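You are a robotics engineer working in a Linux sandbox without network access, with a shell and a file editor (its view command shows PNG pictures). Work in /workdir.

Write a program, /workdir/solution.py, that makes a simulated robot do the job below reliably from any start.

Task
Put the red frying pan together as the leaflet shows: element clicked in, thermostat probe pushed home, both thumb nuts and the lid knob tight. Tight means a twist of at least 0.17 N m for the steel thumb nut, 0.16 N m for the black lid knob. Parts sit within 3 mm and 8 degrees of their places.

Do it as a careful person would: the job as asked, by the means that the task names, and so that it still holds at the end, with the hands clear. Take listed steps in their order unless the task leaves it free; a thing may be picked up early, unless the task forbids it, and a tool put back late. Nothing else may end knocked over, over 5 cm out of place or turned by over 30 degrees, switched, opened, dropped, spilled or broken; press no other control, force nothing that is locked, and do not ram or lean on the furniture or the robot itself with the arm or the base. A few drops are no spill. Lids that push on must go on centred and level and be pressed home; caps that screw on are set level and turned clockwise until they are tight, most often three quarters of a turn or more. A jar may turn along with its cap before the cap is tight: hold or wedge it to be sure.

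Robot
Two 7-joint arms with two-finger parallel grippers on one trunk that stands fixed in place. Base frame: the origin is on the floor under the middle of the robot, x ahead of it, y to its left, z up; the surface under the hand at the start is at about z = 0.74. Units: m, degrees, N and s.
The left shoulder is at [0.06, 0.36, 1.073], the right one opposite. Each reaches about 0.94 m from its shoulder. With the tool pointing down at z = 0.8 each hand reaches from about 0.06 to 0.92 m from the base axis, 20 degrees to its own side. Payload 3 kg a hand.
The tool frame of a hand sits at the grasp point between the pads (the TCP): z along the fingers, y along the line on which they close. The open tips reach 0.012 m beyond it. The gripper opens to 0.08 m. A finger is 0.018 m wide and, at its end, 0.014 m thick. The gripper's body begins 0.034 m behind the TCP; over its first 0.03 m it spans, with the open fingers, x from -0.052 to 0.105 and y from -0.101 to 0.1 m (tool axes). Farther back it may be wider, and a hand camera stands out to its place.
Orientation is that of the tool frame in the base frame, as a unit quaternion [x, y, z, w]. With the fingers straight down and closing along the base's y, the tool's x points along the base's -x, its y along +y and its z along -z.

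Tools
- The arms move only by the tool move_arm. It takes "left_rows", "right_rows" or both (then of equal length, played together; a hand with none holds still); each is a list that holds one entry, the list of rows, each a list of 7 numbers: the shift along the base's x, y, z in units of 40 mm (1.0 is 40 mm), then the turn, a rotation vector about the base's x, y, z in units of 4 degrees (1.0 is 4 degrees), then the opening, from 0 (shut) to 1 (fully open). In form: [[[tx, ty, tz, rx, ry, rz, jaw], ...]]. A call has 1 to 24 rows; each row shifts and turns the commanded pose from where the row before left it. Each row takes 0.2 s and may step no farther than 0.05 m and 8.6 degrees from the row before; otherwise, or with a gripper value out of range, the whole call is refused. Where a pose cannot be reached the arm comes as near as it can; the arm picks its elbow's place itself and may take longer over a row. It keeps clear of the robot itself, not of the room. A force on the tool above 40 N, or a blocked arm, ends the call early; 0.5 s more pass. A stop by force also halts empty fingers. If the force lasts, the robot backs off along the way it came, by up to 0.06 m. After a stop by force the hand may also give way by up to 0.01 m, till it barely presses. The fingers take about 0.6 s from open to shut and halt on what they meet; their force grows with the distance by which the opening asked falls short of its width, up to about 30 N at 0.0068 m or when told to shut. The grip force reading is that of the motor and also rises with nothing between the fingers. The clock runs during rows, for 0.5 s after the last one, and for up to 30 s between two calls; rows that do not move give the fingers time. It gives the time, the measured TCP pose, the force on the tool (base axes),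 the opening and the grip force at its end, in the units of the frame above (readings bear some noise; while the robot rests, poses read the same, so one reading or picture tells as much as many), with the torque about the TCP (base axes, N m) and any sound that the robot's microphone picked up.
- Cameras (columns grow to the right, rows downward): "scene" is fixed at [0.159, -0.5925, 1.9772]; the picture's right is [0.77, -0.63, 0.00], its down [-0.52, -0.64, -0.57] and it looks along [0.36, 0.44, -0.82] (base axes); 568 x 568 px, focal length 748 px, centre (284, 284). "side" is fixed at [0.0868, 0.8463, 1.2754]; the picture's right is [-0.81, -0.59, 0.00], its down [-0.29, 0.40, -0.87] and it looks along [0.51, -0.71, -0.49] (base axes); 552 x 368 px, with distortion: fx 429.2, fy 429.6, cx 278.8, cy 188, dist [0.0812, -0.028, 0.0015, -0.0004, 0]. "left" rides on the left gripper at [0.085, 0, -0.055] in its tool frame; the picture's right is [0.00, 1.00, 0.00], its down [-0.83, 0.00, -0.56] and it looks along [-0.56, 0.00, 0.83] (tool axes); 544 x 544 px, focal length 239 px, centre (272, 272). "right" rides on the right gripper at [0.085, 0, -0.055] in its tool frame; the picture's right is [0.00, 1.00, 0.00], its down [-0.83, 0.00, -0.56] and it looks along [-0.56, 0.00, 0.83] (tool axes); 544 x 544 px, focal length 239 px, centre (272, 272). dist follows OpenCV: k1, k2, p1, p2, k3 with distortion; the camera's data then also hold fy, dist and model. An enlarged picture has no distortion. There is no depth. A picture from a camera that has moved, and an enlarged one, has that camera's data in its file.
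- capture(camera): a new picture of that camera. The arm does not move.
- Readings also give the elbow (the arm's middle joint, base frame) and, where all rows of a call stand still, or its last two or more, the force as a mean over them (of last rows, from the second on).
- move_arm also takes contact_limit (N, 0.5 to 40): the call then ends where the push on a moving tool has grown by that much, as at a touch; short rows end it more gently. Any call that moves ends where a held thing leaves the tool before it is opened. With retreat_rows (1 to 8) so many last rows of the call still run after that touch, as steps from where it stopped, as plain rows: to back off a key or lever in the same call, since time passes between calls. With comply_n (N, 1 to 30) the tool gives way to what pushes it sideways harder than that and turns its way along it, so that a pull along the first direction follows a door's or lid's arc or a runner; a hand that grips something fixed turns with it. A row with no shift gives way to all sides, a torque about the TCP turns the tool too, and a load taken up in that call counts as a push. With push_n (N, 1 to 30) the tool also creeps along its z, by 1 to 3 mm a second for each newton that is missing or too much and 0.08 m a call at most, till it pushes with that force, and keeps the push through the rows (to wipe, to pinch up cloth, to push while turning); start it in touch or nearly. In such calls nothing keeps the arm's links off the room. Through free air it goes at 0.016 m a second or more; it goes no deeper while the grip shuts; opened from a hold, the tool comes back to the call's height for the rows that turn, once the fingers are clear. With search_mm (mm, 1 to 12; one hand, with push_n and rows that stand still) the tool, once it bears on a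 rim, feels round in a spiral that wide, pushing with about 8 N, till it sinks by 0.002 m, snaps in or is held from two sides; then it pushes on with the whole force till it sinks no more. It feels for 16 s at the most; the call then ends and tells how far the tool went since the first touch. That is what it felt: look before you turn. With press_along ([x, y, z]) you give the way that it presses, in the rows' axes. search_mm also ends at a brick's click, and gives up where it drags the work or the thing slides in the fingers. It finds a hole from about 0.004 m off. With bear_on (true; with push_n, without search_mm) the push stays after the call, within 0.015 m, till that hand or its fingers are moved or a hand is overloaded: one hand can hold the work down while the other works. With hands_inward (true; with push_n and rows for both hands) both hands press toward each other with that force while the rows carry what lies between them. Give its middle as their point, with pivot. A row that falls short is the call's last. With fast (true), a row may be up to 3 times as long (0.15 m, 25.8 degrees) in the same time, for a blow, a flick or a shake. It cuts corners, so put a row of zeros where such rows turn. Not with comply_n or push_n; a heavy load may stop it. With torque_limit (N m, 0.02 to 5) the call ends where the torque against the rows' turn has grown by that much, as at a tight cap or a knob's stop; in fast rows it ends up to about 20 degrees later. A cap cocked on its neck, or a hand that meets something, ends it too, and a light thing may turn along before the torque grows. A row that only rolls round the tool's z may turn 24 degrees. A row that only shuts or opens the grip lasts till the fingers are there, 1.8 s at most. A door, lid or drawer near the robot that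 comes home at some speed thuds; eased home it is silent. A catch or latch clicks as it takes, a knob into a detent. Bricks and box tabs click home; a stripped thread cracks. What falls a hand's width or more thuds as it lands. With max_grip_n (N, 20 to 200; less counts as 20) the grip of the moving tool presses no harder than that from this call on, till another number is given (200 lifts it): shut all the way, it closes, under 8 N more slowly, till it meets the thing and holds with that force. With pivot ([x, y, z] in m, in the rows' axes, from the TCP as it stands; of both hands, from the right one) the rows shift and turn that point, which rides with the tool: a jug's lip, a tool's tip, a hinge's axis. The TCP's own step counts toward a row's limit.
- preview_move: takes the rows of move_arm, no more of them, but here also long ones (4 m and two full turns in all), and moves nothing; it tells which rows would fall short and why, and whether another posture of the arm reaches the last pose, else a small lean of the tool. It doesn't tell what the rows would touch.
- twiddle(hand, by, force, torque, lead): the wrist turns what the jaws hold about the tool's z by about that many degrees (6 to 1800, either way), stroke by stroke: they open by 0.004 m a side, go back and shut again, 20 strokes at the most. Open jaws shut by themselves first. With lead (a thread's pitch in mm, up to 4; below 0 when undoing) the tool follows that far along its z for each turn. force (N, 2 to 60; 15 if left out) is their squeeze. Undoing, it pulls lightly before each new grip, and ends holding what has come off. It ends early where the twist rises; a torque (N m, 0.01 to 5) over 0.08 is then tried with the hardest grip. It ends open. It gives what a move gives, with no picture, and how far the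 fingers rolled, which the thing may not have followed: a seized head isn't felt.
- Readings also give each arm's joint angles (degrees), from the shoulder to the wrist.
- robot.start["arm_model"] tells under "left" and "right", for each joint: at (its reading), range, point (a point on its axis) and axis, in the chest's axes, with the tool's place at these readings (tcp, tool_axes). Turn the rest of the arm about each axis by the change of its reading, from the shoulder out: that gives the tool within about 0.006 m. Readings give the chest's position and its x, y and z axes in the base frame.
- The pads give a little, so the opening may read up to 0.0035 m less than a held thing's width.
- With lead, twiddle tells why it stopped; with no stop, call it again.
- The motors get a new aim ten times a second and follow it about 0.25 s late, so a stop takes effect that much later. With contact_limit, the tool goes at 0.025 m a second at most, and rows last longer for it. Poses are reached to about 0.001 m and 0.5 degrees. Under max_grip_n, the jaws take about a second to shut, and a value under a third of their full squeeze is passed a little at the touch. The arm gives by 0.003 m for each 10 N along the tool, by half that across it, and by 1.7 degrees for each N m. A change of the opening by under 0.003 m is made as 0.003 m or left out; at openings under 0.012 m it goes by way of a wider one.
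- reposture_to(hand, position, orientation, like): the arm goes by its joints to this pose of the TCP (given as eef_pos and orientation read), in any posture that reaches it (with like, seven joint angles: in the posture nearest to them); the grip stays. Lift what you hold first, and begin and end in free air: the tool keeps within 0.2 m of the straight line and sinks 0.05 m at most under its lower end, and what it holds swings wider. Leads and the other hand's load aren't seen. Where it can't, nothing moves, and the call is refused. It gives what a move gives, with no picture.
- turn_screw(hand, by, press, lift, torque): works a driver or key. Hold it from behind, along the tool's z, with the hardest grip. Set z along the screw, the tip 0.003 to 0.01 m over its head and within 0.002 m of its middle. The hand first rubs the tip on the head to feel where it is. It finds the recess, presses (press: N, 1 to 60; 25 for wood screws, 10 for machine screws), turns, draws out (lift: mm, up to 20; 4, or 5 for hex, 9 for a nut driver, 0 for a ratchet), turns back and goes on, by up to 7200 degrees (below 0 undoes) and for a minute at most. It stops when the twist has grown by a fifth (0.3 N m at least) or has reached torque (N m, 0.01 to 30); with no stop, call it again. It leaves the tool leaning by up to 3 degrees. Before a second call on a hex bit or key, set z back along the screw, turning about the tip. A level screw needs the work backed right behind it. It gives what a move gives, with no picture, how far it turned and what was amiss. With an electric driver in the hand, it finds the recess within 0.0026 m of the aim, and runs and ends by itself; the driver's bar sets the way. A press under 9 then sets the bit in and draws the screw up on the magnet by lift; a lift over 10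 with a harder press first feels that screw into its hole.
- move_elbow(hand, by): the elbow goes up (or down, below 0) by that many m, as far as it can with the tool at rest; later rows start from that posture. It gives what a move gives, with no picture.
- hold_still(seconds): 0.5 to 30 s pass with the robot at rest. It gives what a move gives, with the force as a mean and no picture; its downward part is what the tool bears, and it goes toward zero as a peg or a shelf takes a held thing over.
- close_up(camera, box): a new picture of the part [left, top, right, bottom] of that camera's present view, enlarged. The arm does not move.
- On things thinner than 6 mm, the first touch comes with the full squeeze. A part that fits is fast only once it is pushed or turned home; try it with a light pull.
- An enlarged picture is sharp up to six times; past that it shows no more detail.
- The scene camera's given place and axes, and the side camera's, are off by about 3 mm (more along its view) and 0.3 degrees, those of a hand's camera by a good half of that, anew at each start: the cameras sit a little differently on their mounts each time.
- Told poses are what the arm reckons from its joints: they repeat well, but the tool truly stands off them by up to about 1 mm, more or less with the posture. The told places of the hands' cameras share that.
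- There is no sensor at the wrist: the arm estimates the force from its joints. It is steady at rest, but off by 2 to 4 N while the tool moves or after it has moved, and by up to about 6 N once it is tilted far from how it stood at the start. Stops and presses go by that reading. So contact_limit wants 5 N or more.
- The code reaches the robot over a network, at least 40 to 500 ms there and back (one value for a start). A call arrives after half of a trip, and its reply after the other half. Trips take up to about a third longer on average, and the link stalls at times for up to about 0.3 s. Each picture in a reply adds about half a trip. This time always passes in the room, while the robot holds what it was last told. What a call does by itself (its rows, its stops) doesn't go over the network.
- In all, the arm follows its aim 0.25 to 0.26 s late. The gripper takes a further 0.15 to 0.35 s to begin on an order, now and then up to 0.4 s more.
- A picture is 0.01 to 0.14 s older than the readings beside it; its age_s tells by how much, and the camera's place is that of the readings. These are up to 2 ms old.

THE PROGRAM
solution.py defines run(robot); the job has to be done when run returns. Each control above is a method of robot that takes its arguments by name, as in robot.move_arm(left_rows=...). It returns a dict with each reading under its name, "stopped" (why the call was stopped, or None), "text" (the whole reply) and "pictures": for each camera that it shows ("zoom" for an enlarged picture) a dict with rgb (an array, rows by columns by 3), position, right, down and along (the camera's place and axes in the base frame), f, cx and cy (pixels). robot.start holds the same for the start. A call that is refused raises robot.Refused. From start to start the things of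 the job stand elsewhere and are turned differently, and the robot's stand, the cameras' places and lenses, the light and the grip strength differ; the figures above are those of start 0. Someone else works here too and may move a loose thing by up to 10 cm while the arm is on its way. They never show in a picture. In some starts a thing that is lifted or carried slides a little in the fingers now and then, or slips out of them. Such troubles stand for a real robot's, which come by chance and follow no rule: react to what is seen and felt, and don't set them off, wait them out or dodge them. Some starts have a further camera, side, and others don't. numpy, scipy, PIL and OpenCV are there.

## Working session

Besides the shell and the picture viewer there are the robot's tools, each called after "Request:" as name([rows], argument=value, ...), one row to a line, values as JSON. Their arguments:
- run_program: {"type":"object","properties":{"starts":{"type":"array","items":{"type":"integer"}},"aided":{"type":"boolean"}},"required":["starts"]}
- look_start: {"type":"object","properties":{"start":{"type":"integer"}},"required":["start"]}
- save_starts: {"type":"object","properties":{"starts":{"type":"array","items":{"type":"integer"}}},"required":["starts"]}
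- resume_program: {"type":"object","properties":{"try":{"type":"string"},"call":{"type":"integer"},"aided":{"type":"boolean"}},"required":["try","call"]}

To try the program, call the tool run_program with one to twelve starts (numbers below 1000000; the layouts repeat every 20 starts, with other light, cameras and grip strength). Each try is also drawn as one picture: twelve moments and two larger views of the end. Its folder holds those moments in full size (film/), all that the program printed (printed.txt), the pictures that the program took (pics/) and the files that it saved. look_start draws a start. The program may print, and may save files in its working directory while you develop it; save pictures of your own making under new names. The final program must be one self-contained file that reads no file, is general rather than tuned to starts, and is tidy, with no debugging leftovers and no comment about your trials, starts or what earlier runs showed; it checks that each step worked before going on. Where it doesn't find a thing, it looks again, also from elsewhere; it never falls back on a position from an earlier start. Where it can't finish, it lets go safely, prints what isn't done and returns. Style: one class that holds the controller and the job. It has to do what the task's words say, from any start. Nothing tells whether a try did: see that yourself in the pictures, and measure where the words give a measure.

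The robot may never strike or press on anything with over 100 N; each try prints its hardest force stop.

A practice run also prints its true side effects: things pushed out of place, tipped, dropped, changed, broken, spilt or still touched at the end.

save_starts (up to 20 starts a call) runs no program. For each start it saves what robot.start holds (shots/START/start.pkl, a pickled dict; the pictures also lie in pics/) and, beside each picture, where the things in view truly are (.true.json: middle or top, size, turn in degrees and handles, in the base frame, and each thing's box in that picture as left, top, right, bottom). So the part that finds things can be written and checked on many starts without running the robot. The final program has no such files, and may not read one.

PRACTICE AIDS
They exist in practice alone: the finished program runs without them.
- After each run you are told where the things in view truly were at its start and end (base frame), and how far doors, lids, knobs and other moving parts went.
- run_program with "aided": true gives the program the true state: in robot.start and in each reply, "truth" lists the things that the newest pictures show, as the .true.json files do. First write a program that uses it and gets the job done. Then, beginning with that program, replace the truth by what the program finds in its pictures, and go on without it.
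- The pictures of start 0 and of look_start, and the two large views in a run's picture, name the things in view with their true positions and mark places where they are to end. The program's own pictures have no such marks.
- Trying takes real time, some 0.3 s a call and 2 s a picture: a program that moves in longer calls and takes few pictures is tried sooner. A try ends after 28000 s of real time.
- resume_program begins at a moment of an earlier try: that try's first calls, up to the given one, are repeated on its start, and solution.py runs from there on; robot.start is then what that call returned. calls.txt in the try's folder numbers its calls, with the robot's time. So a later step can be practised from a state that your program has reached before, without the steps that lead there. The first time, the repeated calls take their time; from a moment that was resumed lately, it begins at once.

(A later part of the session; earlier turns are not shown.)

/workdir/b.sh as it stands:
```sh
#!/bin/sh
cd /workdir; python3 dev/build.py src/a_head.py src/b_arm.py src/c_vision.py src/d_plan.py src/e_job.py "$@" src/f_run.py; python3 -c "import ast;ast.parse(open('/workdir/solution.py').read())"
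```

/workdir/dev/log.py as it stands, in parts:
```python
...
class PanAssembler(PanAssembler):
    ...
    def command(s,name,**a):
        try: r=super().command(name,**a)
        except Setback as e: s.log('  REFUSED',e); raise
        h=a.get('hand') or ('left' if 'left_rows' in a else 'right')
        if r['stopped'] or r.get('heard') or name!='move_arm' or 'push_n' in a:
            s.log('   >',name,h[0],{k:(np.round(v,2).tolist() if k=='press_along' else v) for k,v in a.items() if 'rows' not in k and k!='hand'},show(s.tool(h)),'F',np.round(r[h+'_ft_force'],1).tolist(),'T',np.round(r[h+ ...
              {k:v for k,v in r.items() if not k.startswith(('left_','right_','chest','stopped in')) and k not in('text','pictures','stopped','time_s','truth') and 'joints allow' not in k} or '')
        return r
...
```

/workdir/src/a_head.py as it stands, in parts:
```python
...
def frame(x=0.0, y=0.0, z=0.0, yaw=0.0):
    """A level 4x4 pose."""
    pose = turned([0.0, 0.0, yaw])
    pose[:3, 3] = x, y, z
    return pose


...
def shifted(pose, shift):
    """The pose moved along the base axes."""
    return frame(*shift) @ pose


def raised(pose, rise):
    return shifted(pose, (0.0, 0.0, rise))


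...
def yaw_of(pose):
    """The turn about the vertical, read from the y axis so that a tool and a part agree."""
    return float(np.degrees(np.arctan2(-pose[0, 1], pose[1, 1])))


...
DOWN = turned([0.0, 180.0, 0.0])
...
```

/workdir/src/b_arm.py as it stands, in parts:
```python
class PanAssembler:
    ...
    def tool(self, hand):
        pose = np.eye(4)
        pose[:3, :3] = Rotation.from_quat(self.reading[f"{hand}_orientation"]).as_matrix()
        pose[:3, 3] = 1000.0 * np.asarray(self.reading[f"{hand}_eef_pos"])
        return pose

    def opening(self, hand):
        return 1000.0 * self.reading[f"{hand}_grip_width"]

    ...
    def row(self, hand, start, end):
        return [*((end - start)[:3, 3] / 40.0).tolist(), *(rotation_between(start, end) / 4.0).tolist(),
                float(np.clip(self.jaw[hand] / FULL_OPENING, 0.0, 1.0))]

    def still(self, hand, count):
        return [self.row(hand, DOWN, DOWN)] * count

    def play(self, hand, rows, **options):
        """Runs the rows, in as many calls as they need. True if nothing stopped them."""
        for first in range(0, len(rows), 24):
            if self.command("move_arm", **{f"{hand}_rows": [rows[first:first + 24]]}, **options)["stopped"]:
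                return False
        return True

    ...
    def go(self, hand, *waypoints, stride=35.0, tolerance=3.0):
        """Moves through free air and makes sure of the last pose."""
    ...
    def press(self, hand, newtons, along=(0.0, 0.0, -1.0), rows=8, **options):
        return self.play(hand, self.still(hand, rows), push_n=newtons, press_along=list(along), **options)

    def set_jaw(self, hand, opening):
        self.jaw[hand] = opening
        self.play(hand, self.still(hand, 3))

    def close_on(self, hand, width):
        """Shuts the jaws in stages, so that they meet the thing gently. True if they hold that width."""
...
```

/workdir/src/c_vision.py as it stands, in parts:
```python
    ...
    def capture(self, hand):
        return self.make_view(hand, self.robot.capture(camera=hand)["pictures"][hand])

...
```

Request:
resume_program(try="032_start42", call=187, aided=true)

```text
start 42: the program ran to its end; ended at 675 s after 79 calls; force stops 0; side effects: none; picture: runs/033_start42/film.png
truly, at the start (base frame, m): frying pan stand middle [0.612, 0.092, 0.783], turned 77.0 degrees; reflector dish middle [0.529, 0.426, 0.752], turned -88.0 degrees; red pan middle [0.705, 0.376, 0.772], turned -88.0 degrees; side handle middle [0.571, -0.174, 0.755], turned -90.0 degrees; side handle middle [0.493, -0.174, 0.755], turned -90.0 degrees; round glass lid middle [0.69, -0.298, 0.77], turned -90.0 degrees; grey thermostat probe middle [0.526, -0.275, 0.761], turned -90.0 degrees; heating element middle [0.541, 0.294, 0.755], turned -88.0 degrees; steel thumb nut middle [0.772, -0.148, 0.751], turned -78.0 degrees; steel thumb nut middle [0.641, -0.15, 0.751], turned 77.0 degrees; black lid knob middle [0.506, -0.337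, 0.759], turned 22.0 degrees; cream enamel tray middle [0.615, -0.26, 0.746], turned -90.0 degrees; white enamel tray middle [0.629, 0.374, 0.746], turned -88.0 degrees; frying pan leaflet middle [0.949, 0.114, 0.873], turned -92.0 degrees
truly, at the end (base frame, m): frying pan stand middle [0.612, 0.092, 0.783], turned 76.0 degrees; reflector dish middle [0.575, 0.102, 0.778], turned -119.0 degrees; red pan middle [0.574, 0.1, 0.826], turned -104.0 degrees; side handle middle [0.605, 0.228, 0.829], turned 76.0 degrees; side handle middle [0.542, -0.027, 0.829], turned -104.0 degrees; round glass lid middle [0.69, -0.298, 0.77], turned -90.0 degrees; grey thermostat probe middle [0.526, -0.275, 0.761], turned -90.0 degrees; heating element middle [0.574, 0.101, 0.785], turned -104.0 degrees; steel thumb nut middle [0.772, -0.148, 0.751], turned -78.0 degrees; steel thumb nut middle [0.601, 0.209, 0.849], turned 85.0 degrees; black lid knob middle [0.506, -0.337, 0.759], turned 22.0 degrees; white enamel tray middle [0.629, 0.374, 0.746], turned -88.0 degrees; frying pan leaflet middle [0.949, 0.114, 0.873], turned -92.0 degrees
ccw [-0.06, -0.06, -0.07, -0.06]
cw [-0.06, -0.07, -0.06, -0.06]
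closed 23.8 38.9 [0.0, -0.21, -0.03, -0.18]
0 -42.6 -0.06 [-0.07, -0.14, -0.26, -0.11] [3.1, -1.4, 1.2]
1 -45.5 0.18 [0.15, 0.02, 0.1, 0.11] [2.4, -1.5, 1.9]
2 -48.3 0.1 [-0.02, 0.11, -0.01, -0.02] [1.8, -1.5, 2.6]
3 -51.0 0.23 [0.2, 0.13, 0.15, 0.2] [0.6, -1.6, 2.3]
4 -63.6 0.17 [0.02, 0.0, 0.07, 0.12] [1.7, -1.4, 1.5]
5 -76.0 -0.03 [-0.14, 0.01, -0.09, -0.16] [1.3, -3.0, 3.4]
6 -87.2 0.39 [0.21, 0.21, 0.2, 0.11] [2.8, -0.6, 2.9]
7 -99.7 0.07 [-0.02, -0.11, -0.09, 0.03] [1.5, 0.1, 1.5]
open [0.01, 0.01, 0.01, 0.01]
0.2 0]] fingers rolled: 39.0 strokes: 2 stopped: the twist at the wrist rose to the torque asked for [601.1 209.1 857.7] y-83.4 t0.2
[(-78.0, [0.744, 0.758]), (85.0, [0.842, 0.856])]
0.25 0]] fingers rolled: 200.0 strokes: 2 [600.7 210.2 857.7] y120.0 t0.2
[(-78.0, [0.744, 0.758]), (85.0, [0.842, 0.856])]
0.3 0]] fingers rolled: 200.0 strokes: 2 [601.1 209.2 857.1] y119.9 t0.3
[(-78.0, [0.744, 0.758]), (85.0, [0.842, 0.856])]
```

Request:
resume_program(try="032_start44", call=342, aided=true)

```text
start 44: the program ran to its end; ended at 1298 s after 37 calls; force stops 1, the hardest at 67 N; side effects: frypan probe is still touched; picture: runs/034_start44/film.png
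truly, at the start (base frame, m): frying pan stand middle [0.458, 0.078, 0.783], turned 179.0 degrees; reflector dish middle [0.423, 0.427, 0.752], turned -89.0 degrees; red pan middle [0.599, 0.376, 0.772], turned -89.0 degrees; side handle middle [0.471, -0.174, 0.755], turned -90.0 degrees; side handle middle [0.382, -0.162, 0.755], turned 80.0 degrees; round glass lid middle [0.59, -0.298, 0.77], turned -90.0 degrees; grey thermostat probe middle [0.426, -0.275, 0.761], turned -90.0 degrees; heating element middle [0.434, 0.295, 0.755], turned -89.0 degrees; steel thumb nut middle [0.651, -0.182, 0.751], turned 88.0 degrees; steel thumb nut middle [0.61, -0.074, 0.747], turned 168.0 degrees; black lid knob middle [0.428, -0.335, 0.759], turned -73.0 degrees; frying pan leaflet middle [0.852, 0.085, 0.873], turned -97.0 degrees; cream enamel tray middle [0.515, -0.26, 0.746], turned -90.0 degrees; white enamel tray middle [0.523, 0.374, 0.746], turned -89.0 degrees
truly, at the end (base frame, m): frying pan stand middle [0.454, 0.063, 0.782], turned 177.0 degrees; reflector dish middle [0.452, 0.023, 0.778], turned -107.0 degrees; red pan middle [0.453, 0.025, 0.826], turned 177.0 degrees; side handle middle [0.583, 0.019, 0.829], turned -3.0 degrees; side handle middle [0.322, 0.03, 0.829], turned 178.0 degrees; round glass lid middle [0.452, 0.025, 0.863], turned -48.0 degrees; grey thermostat probe middle [0.458, 0.16, 0.785], turned 177.0 degrees; heating element middle [0.452, 0.024, 0.785], turned -3.0 degrees; steel thumb nut middle [0.341, 0.031, 0.849], turned 155.0 degrees; steel thumb nut middle [0.564, 0.019, 0.849], turned 84.0 degrees; black lid knob middle [0.452, 0.025, 0.892], turned -46.0 degrees; white enamel tray middle [0.523, 0.374, 0.746],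 turned -89.0 degrees; frying pan leaflet middle [0.852, 0.085, 0.873], turned -97.0 degrees; cream enamel tray middle [0.515, -0.26, 0.746], turned -90.0 degrees
start 0.0 [-0.7, 9.5, -0.3] None [0.458, 0.177, 0.785] [0.455, 0.083, 0.782]
pull -0.0 [1.4, 7.2, 0.2] None [0.459, 0.177, 0.785] [0.455, 0.083, 0.782]
pull -0.0 [2.4, 4.8, -0.9] None [0.459, 0.177, 0.785] [0.455, 0.083, 0.782]
pull -0.1 [1.8, 1.7, -0.7] None [0.459, 0.177, 0.785] [0.455, 0.083, 0.782]
pull -0.8 [1.2, 0.4, -0.9] None [0.458, 0.178, 0.785] [0.455, 0.083, 0.782]
pull -2.5 [1.8, -0.2, -2.2] None [0.459, 0.179, 0.785] [0.455, 0.083, 0.782]
pull -2.4 [1.8, -0.1, -2.1] None [0.459, 0.179, 0.785] [0.455, 0.083, 0.782]
pull -4.1 [-0.2, -0.6, -2.6] None [0.459, 0.181, 0.785] [0.455, 0.083, 0.782]
push 8 0.0 [0.1, 6.9, -1.4] None [0.458, 0.177, 0.785] [0.455, 0.083, 0.782]
push 12 0.2 [-1.1, 13.1, -0.9] None [0.458, 0.177, 0.785] [0.455, 0.083, 0.782]
push 16 7.8 [2.2, 14.5, -1.2] None [0.458, 0.169, 0.785] [0.454, 0.075, 0.782]
push 20 20.0 [0.7, 13.6, -0.1] None [0.458, 0.157, 0.785] [0.454, 0.063, 0.782]
pull 20.1 [1.2, 9.4, -1.7] None [0.458, 0.157, 0.785] [0.454, 0.063, 0.782]
pull 20.1 [1.5, 9.1, -2.3] None [0.458, 0.157, 0.785] [0.454, 0.063, 0.782]
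pull 20.2 [0.7, 5.6, -1.9] None [0.458, 0.157, 0.785] [0.454, 0.063, 0.782]
pull 20.2 [0.2, 0.7, -2.6] None [0.458, 0.157, 0.785] [0.454, 0.063, 0.782]
pull 19.5 [-0.6, 0.8, -3.7] None [0.458, 0.158, 0.785] [0.454, 0.063, 0.782]
pull 18.7 [1.6, -0.8, -2.9] None [0.458, 0.158, 0.785] [0.454, 0.063, 0.782]
pull 17.1 [-0.2, 0.7, -2.3] None [0.458, 0.16, 0.785] [0.454, 0.063, 0.782]
```

```bash
cd /workdir && cat > dev/e1.py <<'EOF'

class PanAssembler(PanAssembler):
    def tz(s,h,n=3):
        v=[]
        for _ in range(n):
            s.command('hold_still',seconds=1.5); v.append(s.reading[h+'_wrist_torque'][2])
        return np.round(v,2).tolist()
    def F(s,h): return np.round(s.reading[h+'_ft_force'],1).tolist()
    def work(s):
        if s.reading['time_s']<900: s.nut()
        else: s.probe()
    def ny(s,h): return [x['yaw'] for x in s.robot.capture(camera=h)['truth'] if 'nut' in x['name'] and x['centre'][2]>.8]
    def nut(s):
        h='left'; s.jaw[h]=36
        home=frame(601.1,209.7,857,-90)@DOWN
        s.go(h,home,tolerance=.5); print('cw',s.tz(h))
        s.close_on(h,23.7); print('closed',s.opening(h),s.reading[h+'_finger_force'],s.tz(h),s.ny(h))
        for step in [8]*10+[-8]*18:
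            s.play(h,[s.row(h,DOWN,frame(yaw=step/2)@DOWN)]*2); print(round(yaw_of(s.tool(h)),1),s.ny(h),s.tz(h),s.F(h),round(s.opening(h),1))
        s.set_jaw(h,36); print('open',s.tz(h))
    def probe(s):
        h='left'; s.jaw[h]=0; along=np.array([-0.045,-0.999,0]); p0=s.tool(h)[:3,3].copy()
        def rep(tag):
            heard=s.reading.get('heard')
            T={t['name'].split()[-1]:t['centre'] for t in s.robot.capture(camera=h)['truth']}
            print(tag,round((s.tool(h)[:3,3]-p0)@along,1),s.F(h),s.F('right'),heard,T.get('probe'),T.get('stand'))
        r='right'; s.jaw[r]=0
        top=frame(454,45,907+12+6,90)@DOWN
        s.go(r,raised(top,150),top,stride=25); s.press(r,28,rows=10,bear_on=True); rep('braced')
        for n in (12,16,20,24,28,30):
            s.press(h,n,along,rows=10); rep(f'push {n}')
            if (s.tool(h)[:3,3]-p0)@along>8: break
        for i in range(12):
            s.play(h,[s.row(h,DOWN,shifted(DOWN,-1.0*along))]+s.still(h,3)); rep('pull')
EOF
./b.sh dev/log.py dev/e1.py
```

```text
(no output)
```

Request:
resume_program(try="032_start44", call=342, aided=true)

```text
start 44: the program ran to its end; ended at 1311 s after 40 calls; force stops 0; side effects: frypan knob is still touched; frypan probe is still touched; picture: runs/035_start44/film.png
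truly, at the start (base frame, m): frying pan stand middle [0.458, 0.078, 0.783], turned 179.0 degrees; reflector dish middle [0.423, 0.427, 0.752], turned -89.0 degrees; red pan middle [0.599, 0.376, 0.772], turned -89.0 degrees; side handle middle [0.471, -0.174, 0.755], turned -90.0 degrees; side handle middle [0.382, -0.162, 0.755], turned 80.0 degrees; round glass lid middle [0.59, -0.298, 0.77], turned -90.0 degrees; grey thermostat probe middle [0.426, -0.275, 0.761], turned -90.0 degrees; heating element middle [0.434, 0.295, 0.755], turned -89.0 degrees; steel thumb nut middle [0.651, -0.182, 0.751], turned 88.0 degrees; steel thumb nut middle [0.61, -0.074, 0.747], turned 168.0 degrees; black lid knob middle [0.428, -0.335, 0.759], turned -73.0 degrees; frying pan leaflet middle [0.852, 0.085, 0.873], turned -97.0 degrees; cream enamel tray middle [0.515, -0.26, 0.746], turned -90.0 degrees; white enamel tray middle [0.523, 0.374, 0.746], turned -89.0 degrees
truly, at the end (base frame, m): frying pan stand middle [0.455, 0.083, 0.782], turned 178.0 degrees; red pan middle [0.455, 0.044, 0.826], turned 178.0 degrees; side handle middle [0.585, 0.04, 0.829], turned -2.0 degrees; side handle middle [0.324, 0.048, 0.829], turned 178.0 degrees; round glass lid middle [0.455, 0.045, 0.863], turned -47.0 degrees; grey thermostat probe middle [0.458, 0.179, 0.785], turned 177.0 degrees; steel thumb nut middle [0.343, 0.049, 0.849], turned 156.0 degrees; steel thumb nut middle [0.567, 0.04, 0.849], turned 84.0 degrees; black lid knob middle [0.455, 0.045, 0.892], turned -45.0 degrees; white enamel tray middle [0.523, 0.374, 0.746], turned -89.0 degrees; cream enamel tray middle [0.515, -0.26, 0.746], turned -90.0 degrees; frying pan leaflet middle [0.852, 0.085, 0.873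], turned -97.0 degrees
braced 0.2 [2.1, 8.2, -2.4] [-9.7, -9.6, 29.2] None [0.459, 0.177, 0.785] [0.455, 0.083, 0.782]
push 12 0.3 [2.7, 12.6, -3.0] [-8.7, -9.0, 28.6] None [0.459, 0.177, 0.785] [0.455, 0.083, 0.782]
push 16 0.3 [2.9, 16.7, -2.1] [-7.8, -8.1, 28.4] None [0.459, 0.177, 0.785] [0.455, 0.083, 0.782]
push 20 0.4 [2.8, 20.6, -0.5] [-7.7, -8.1, 28.4] None [0.459, 0.177, 0.785] [0.455, 0.083, 0.782]
push 24 0.4 [4.0, 24.6, -1.8] [-8.1, -8.8, 29.0] None [0.459, 0.177, 0.785] [0.455, 0.083, 0.782]
push 28 0.5 [0.9, 27.3, 0.0] [-7.8, -8.8, 29.0] None [0.459, 0.177, 0.785] [0.455, 0.083, 0.782]
push 30 0.4 [3.5, 30.1, -2.5] [-7.8, -8.8, 28.9] None [0.459, 0.176, 0.785] [0.455, 0.083, 0.782]
pull 0.5 [4.6, 24.7, -4.3] [-8.0, -8.9, 29.0] None [0.459, 0.176, 0.785] [0.455, 0.083, 0.782]
pull 0.5 [3.8, 25.0, -3.9] [-7.6, -8.9, 29.0] None [0.459, 0.176, 0.785] [0.455, 0.083, 0.782]
pull 0.5 [2.9, 21.5, -2.2] [-7.5, -8.4, 28.7] None [0.459, 0.176, 0.785] [0.455, 0.083, 0.782]
pull 0.6 [0.9, 18.3, 0.9] [-7.0, -7.8, 27.9] None [0.459, 0.176, 0.785] [0.455, 0.083, 0.782]
pull 0.6 [3.3, 15.6, -3.4] [-7.4, -8.2, 29.0] None [0.459, 0.176, 0.785] [0.455, 0.083, 0.782]
pull 0.6 [1.8, 11.2, -2.3] [-7.2, -8.2, 28.4] None [0.459, 0.176, 0.785] [0.455, 0.083, 0.782]
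pull 0.6 [2.0, 11.2, -2.3] [-7.3, -8.0, 28.5] None [0.459, 0.176, 0.785] [0.455, 0.083, 0.782]
pull 0.5 [0.9, 8.0, -0.5] [-6.6, -7.7, 28.1] None [0.459, 0.176, 0.785] [0.455, 0.083, 0.782]
pull 0.5 [2.2, 5.5, -2.0] [-7.0, -7.6, 28.1] None [0.458, 0.176, 0.785] [0.455, 0.083, 0.782]
pull 0.4 [2.4, 1.5, -3.2] [-6.8, -7.2, 28.2] None [0.458, 0.177, 0.785] [0.455, 0.083, 0.782]
pull -0.0 [0.6, -0.7, -3.2] [-6.7, -7.3, 28.1] None [0.459, 0.177, 0.785] [0.455, 0.083, 0.782]
pull -1.4 [1.0, 0.1, -3.0] [-6.8, -7.0, 28.0] None [0.458, 0.179, 0.785] [0.455, 0.083, 0.782]
```

Request:
resume_program(try="032_start42", call=187, aided=true)

```text
start 42: the program ran to its end; ended at 791 s after 154 calls; force stops 0; side effects: none; picture: runs/036_start42/film.png
truly, at the start (base frame, m): frying pan stand middle [0.612, 0.092, 0.783], turned 77.0 degrees; reflector dish middle [0.529, 0.426, 0.752], turned -88.0 degrees; red pan middle [0.705, 0.376, 0.772], turned -88.0 degrees; side handle middle [0.571, -0.174, 0.755], turned -90.0 degrees; side handle middle [0.493, -0.174, 0.755], turned -90.0 degrees; round glass lid middle [0.69, -0.298, 0.77], turned -90.0 degrees; grey thermostat probe middle [0.526, -0.275, 0.761], turned -90.0 degrees; heating element middle [0.541, 0.294, 0.755], turned -88.0 degrees; steel thumb nut middle [0.772, -0.148, 0.751], turned -78.0 degrees; steel thumb nut middle [0.641, -0.15, 0.751], turned 77.0 degrees; black lid knob middle [0.506, -0.337, 0.759], turned 22.0 degrees; cream enamel tray middle [0.615, -0.26, 0.746], turned -90.0 degrees; white enamel tray middle [0.629, 0.374, 0.746], turned -88.0 degrees; frying pan leaflet middle [0.949, 0.114, 0.873], turned -92.0 degrees
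truly, at the end (base frame, m): frying pan stand middle [0.612, 0.092, 0.783], turned 76.0 degrees; red pan middle [0.574, 0.101, 0.826], turned -104.0 degrees; side handle middle [0.605, 0.229, 0.829], turned 76.0 degrees; side handle middle [0.542, -0.027, 0.829], turned -104.0 degrees; round glass lid middle [0.69, -0.298, 0.77], turned -90.0 degrees; grey thermostat probe middle [0.526, -0.275, 0.761], turned -90.0 degrees; steel thumb nut middle [0.772, -0.148, 0.751], turned -78.0 degrees; steel thumb nut middle [0.601, 0.21, 0.849], turned 84.0 degrees; black lid knob middle [0.506, -0.337, 0.759], turned 22.0 degrees; white enamel tray middle [0.629, 0.374, 0.746], turned -88.0 degrees; frying pan leaflet middle [0.949, 0.114, 0.873], turned -92.0 degrees
cw [-0.07, -0.08, -0.08]
closed 24.1 39.5 [-0.13, 0.0, -0.09] [88.0]
-82.0 [88.0] [0.18, 0.15, 0.12] [2.0, -1.3, 2.5] 23.6
-74.7 [89.0] [-0.1, -0.22, -0.05] [-0.8, -2.2, 0.3] 23.6
-66.3 [97.0] [0.09, 0.02, 0.1] [2.2, -2.3, 1.5] 23.6
-58.3 [105.0] [-0.02, -0.05, -0.05] [0.8, -1.4, 1.7] 23.6
-50.3 [113.0] [0.02, 0.0, -0.01] [2.9, -1.1, 2.7] 23.6
-42.3 [121.0] [0.01, 0.0, 0.01] [2.2, -1.7, 1.6] 23.6
-34.2 [129.0] [0.02, 0.0, 0.0] [2.0, -1.5, 2.2] 23.6
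-26.3 [137.0] [-0.01, 0.0, 0.0] [1.6, -1.6, 1.7] 23.6
-18.3 [145.0] [0.02, 0.02, 0.02] [1.8, -3.0, -0.1] 23.6
-10.3 [153.0] [0.0, -0.01, -0.02] [2.9, -1.5, 1.3] 23.6
-17.9 [145.0] [0.04, 0.04, 0.04] [1.9, -2.8, 2.5] 23.6
-26.0 [137.0] [-0.04, -0.06, -0.06] [1.2, 0.0, 2.0] 23.6
-34.0 [129.0] [0.05, 0.06, 0.05] [1.7, -1.7, 2.5] 23.6
-42.3 [121.0] [-0.11, -0.09, -0.1] [2.8, -1.0, 3.3] 23.6
-50.2 [113.0] [0.03, 0.03, 0.04] [0.7, -1.1, 2.3] 23.6
-58.2 [105.0] [-0.06, -0.06, -0.06] [1.1, -0.8, 1.4] 23.6
-65.8 [98.0] [-0.07, 0.08, -0.06] [2.8, -0.9, 2.4] 23.6
-73.7 [92.0] [0.04, 0.0, -0.07] [1.7, -2.5, 1.9] 23.6
-81.6 [87.0] [0.28, 0.13, 0.27] [1.7, -1.5, 1.4] 23.6
-89.6 [86.0] [0.11, 0.01, 0.07] [2.1, -0.5, 1.8] 24.0
-97.9 [86.0] [0.09, 0.02, 0.09] [2.4, -0.8, 1.1] 24.0
-106.1 [86.0] [-0.03, -0.1, -0.2] [-0.6, -0.7, 3.6] 23.6
-113.3 [85.0] [0.24, 0.07, 0.14] [3.2, -1.2, 3.4] 23.6
-121.7 [85.0] [0.01, 0.0, 0.1] [1.1, -1.1, 2.0] 24.1
-129.8 [85.0] [0.01, 0.07, 0.0] [0.3, -1.6, 4.9] 24.0
-137.8 [85.0] [0.04, 0.01, -0.03] [4.2, -0.8, 1.8] 23.6
-145.3 [85.0] [0.33, 0.24, 0.2] [1.6, -0.6, 2.5] 23.6
-153.5 [84.0] [-0.13, -0.09, -0.11] [2.5, -0.5, 3.2] 24.1
open [-0.08, -0.08, -0.08]
```

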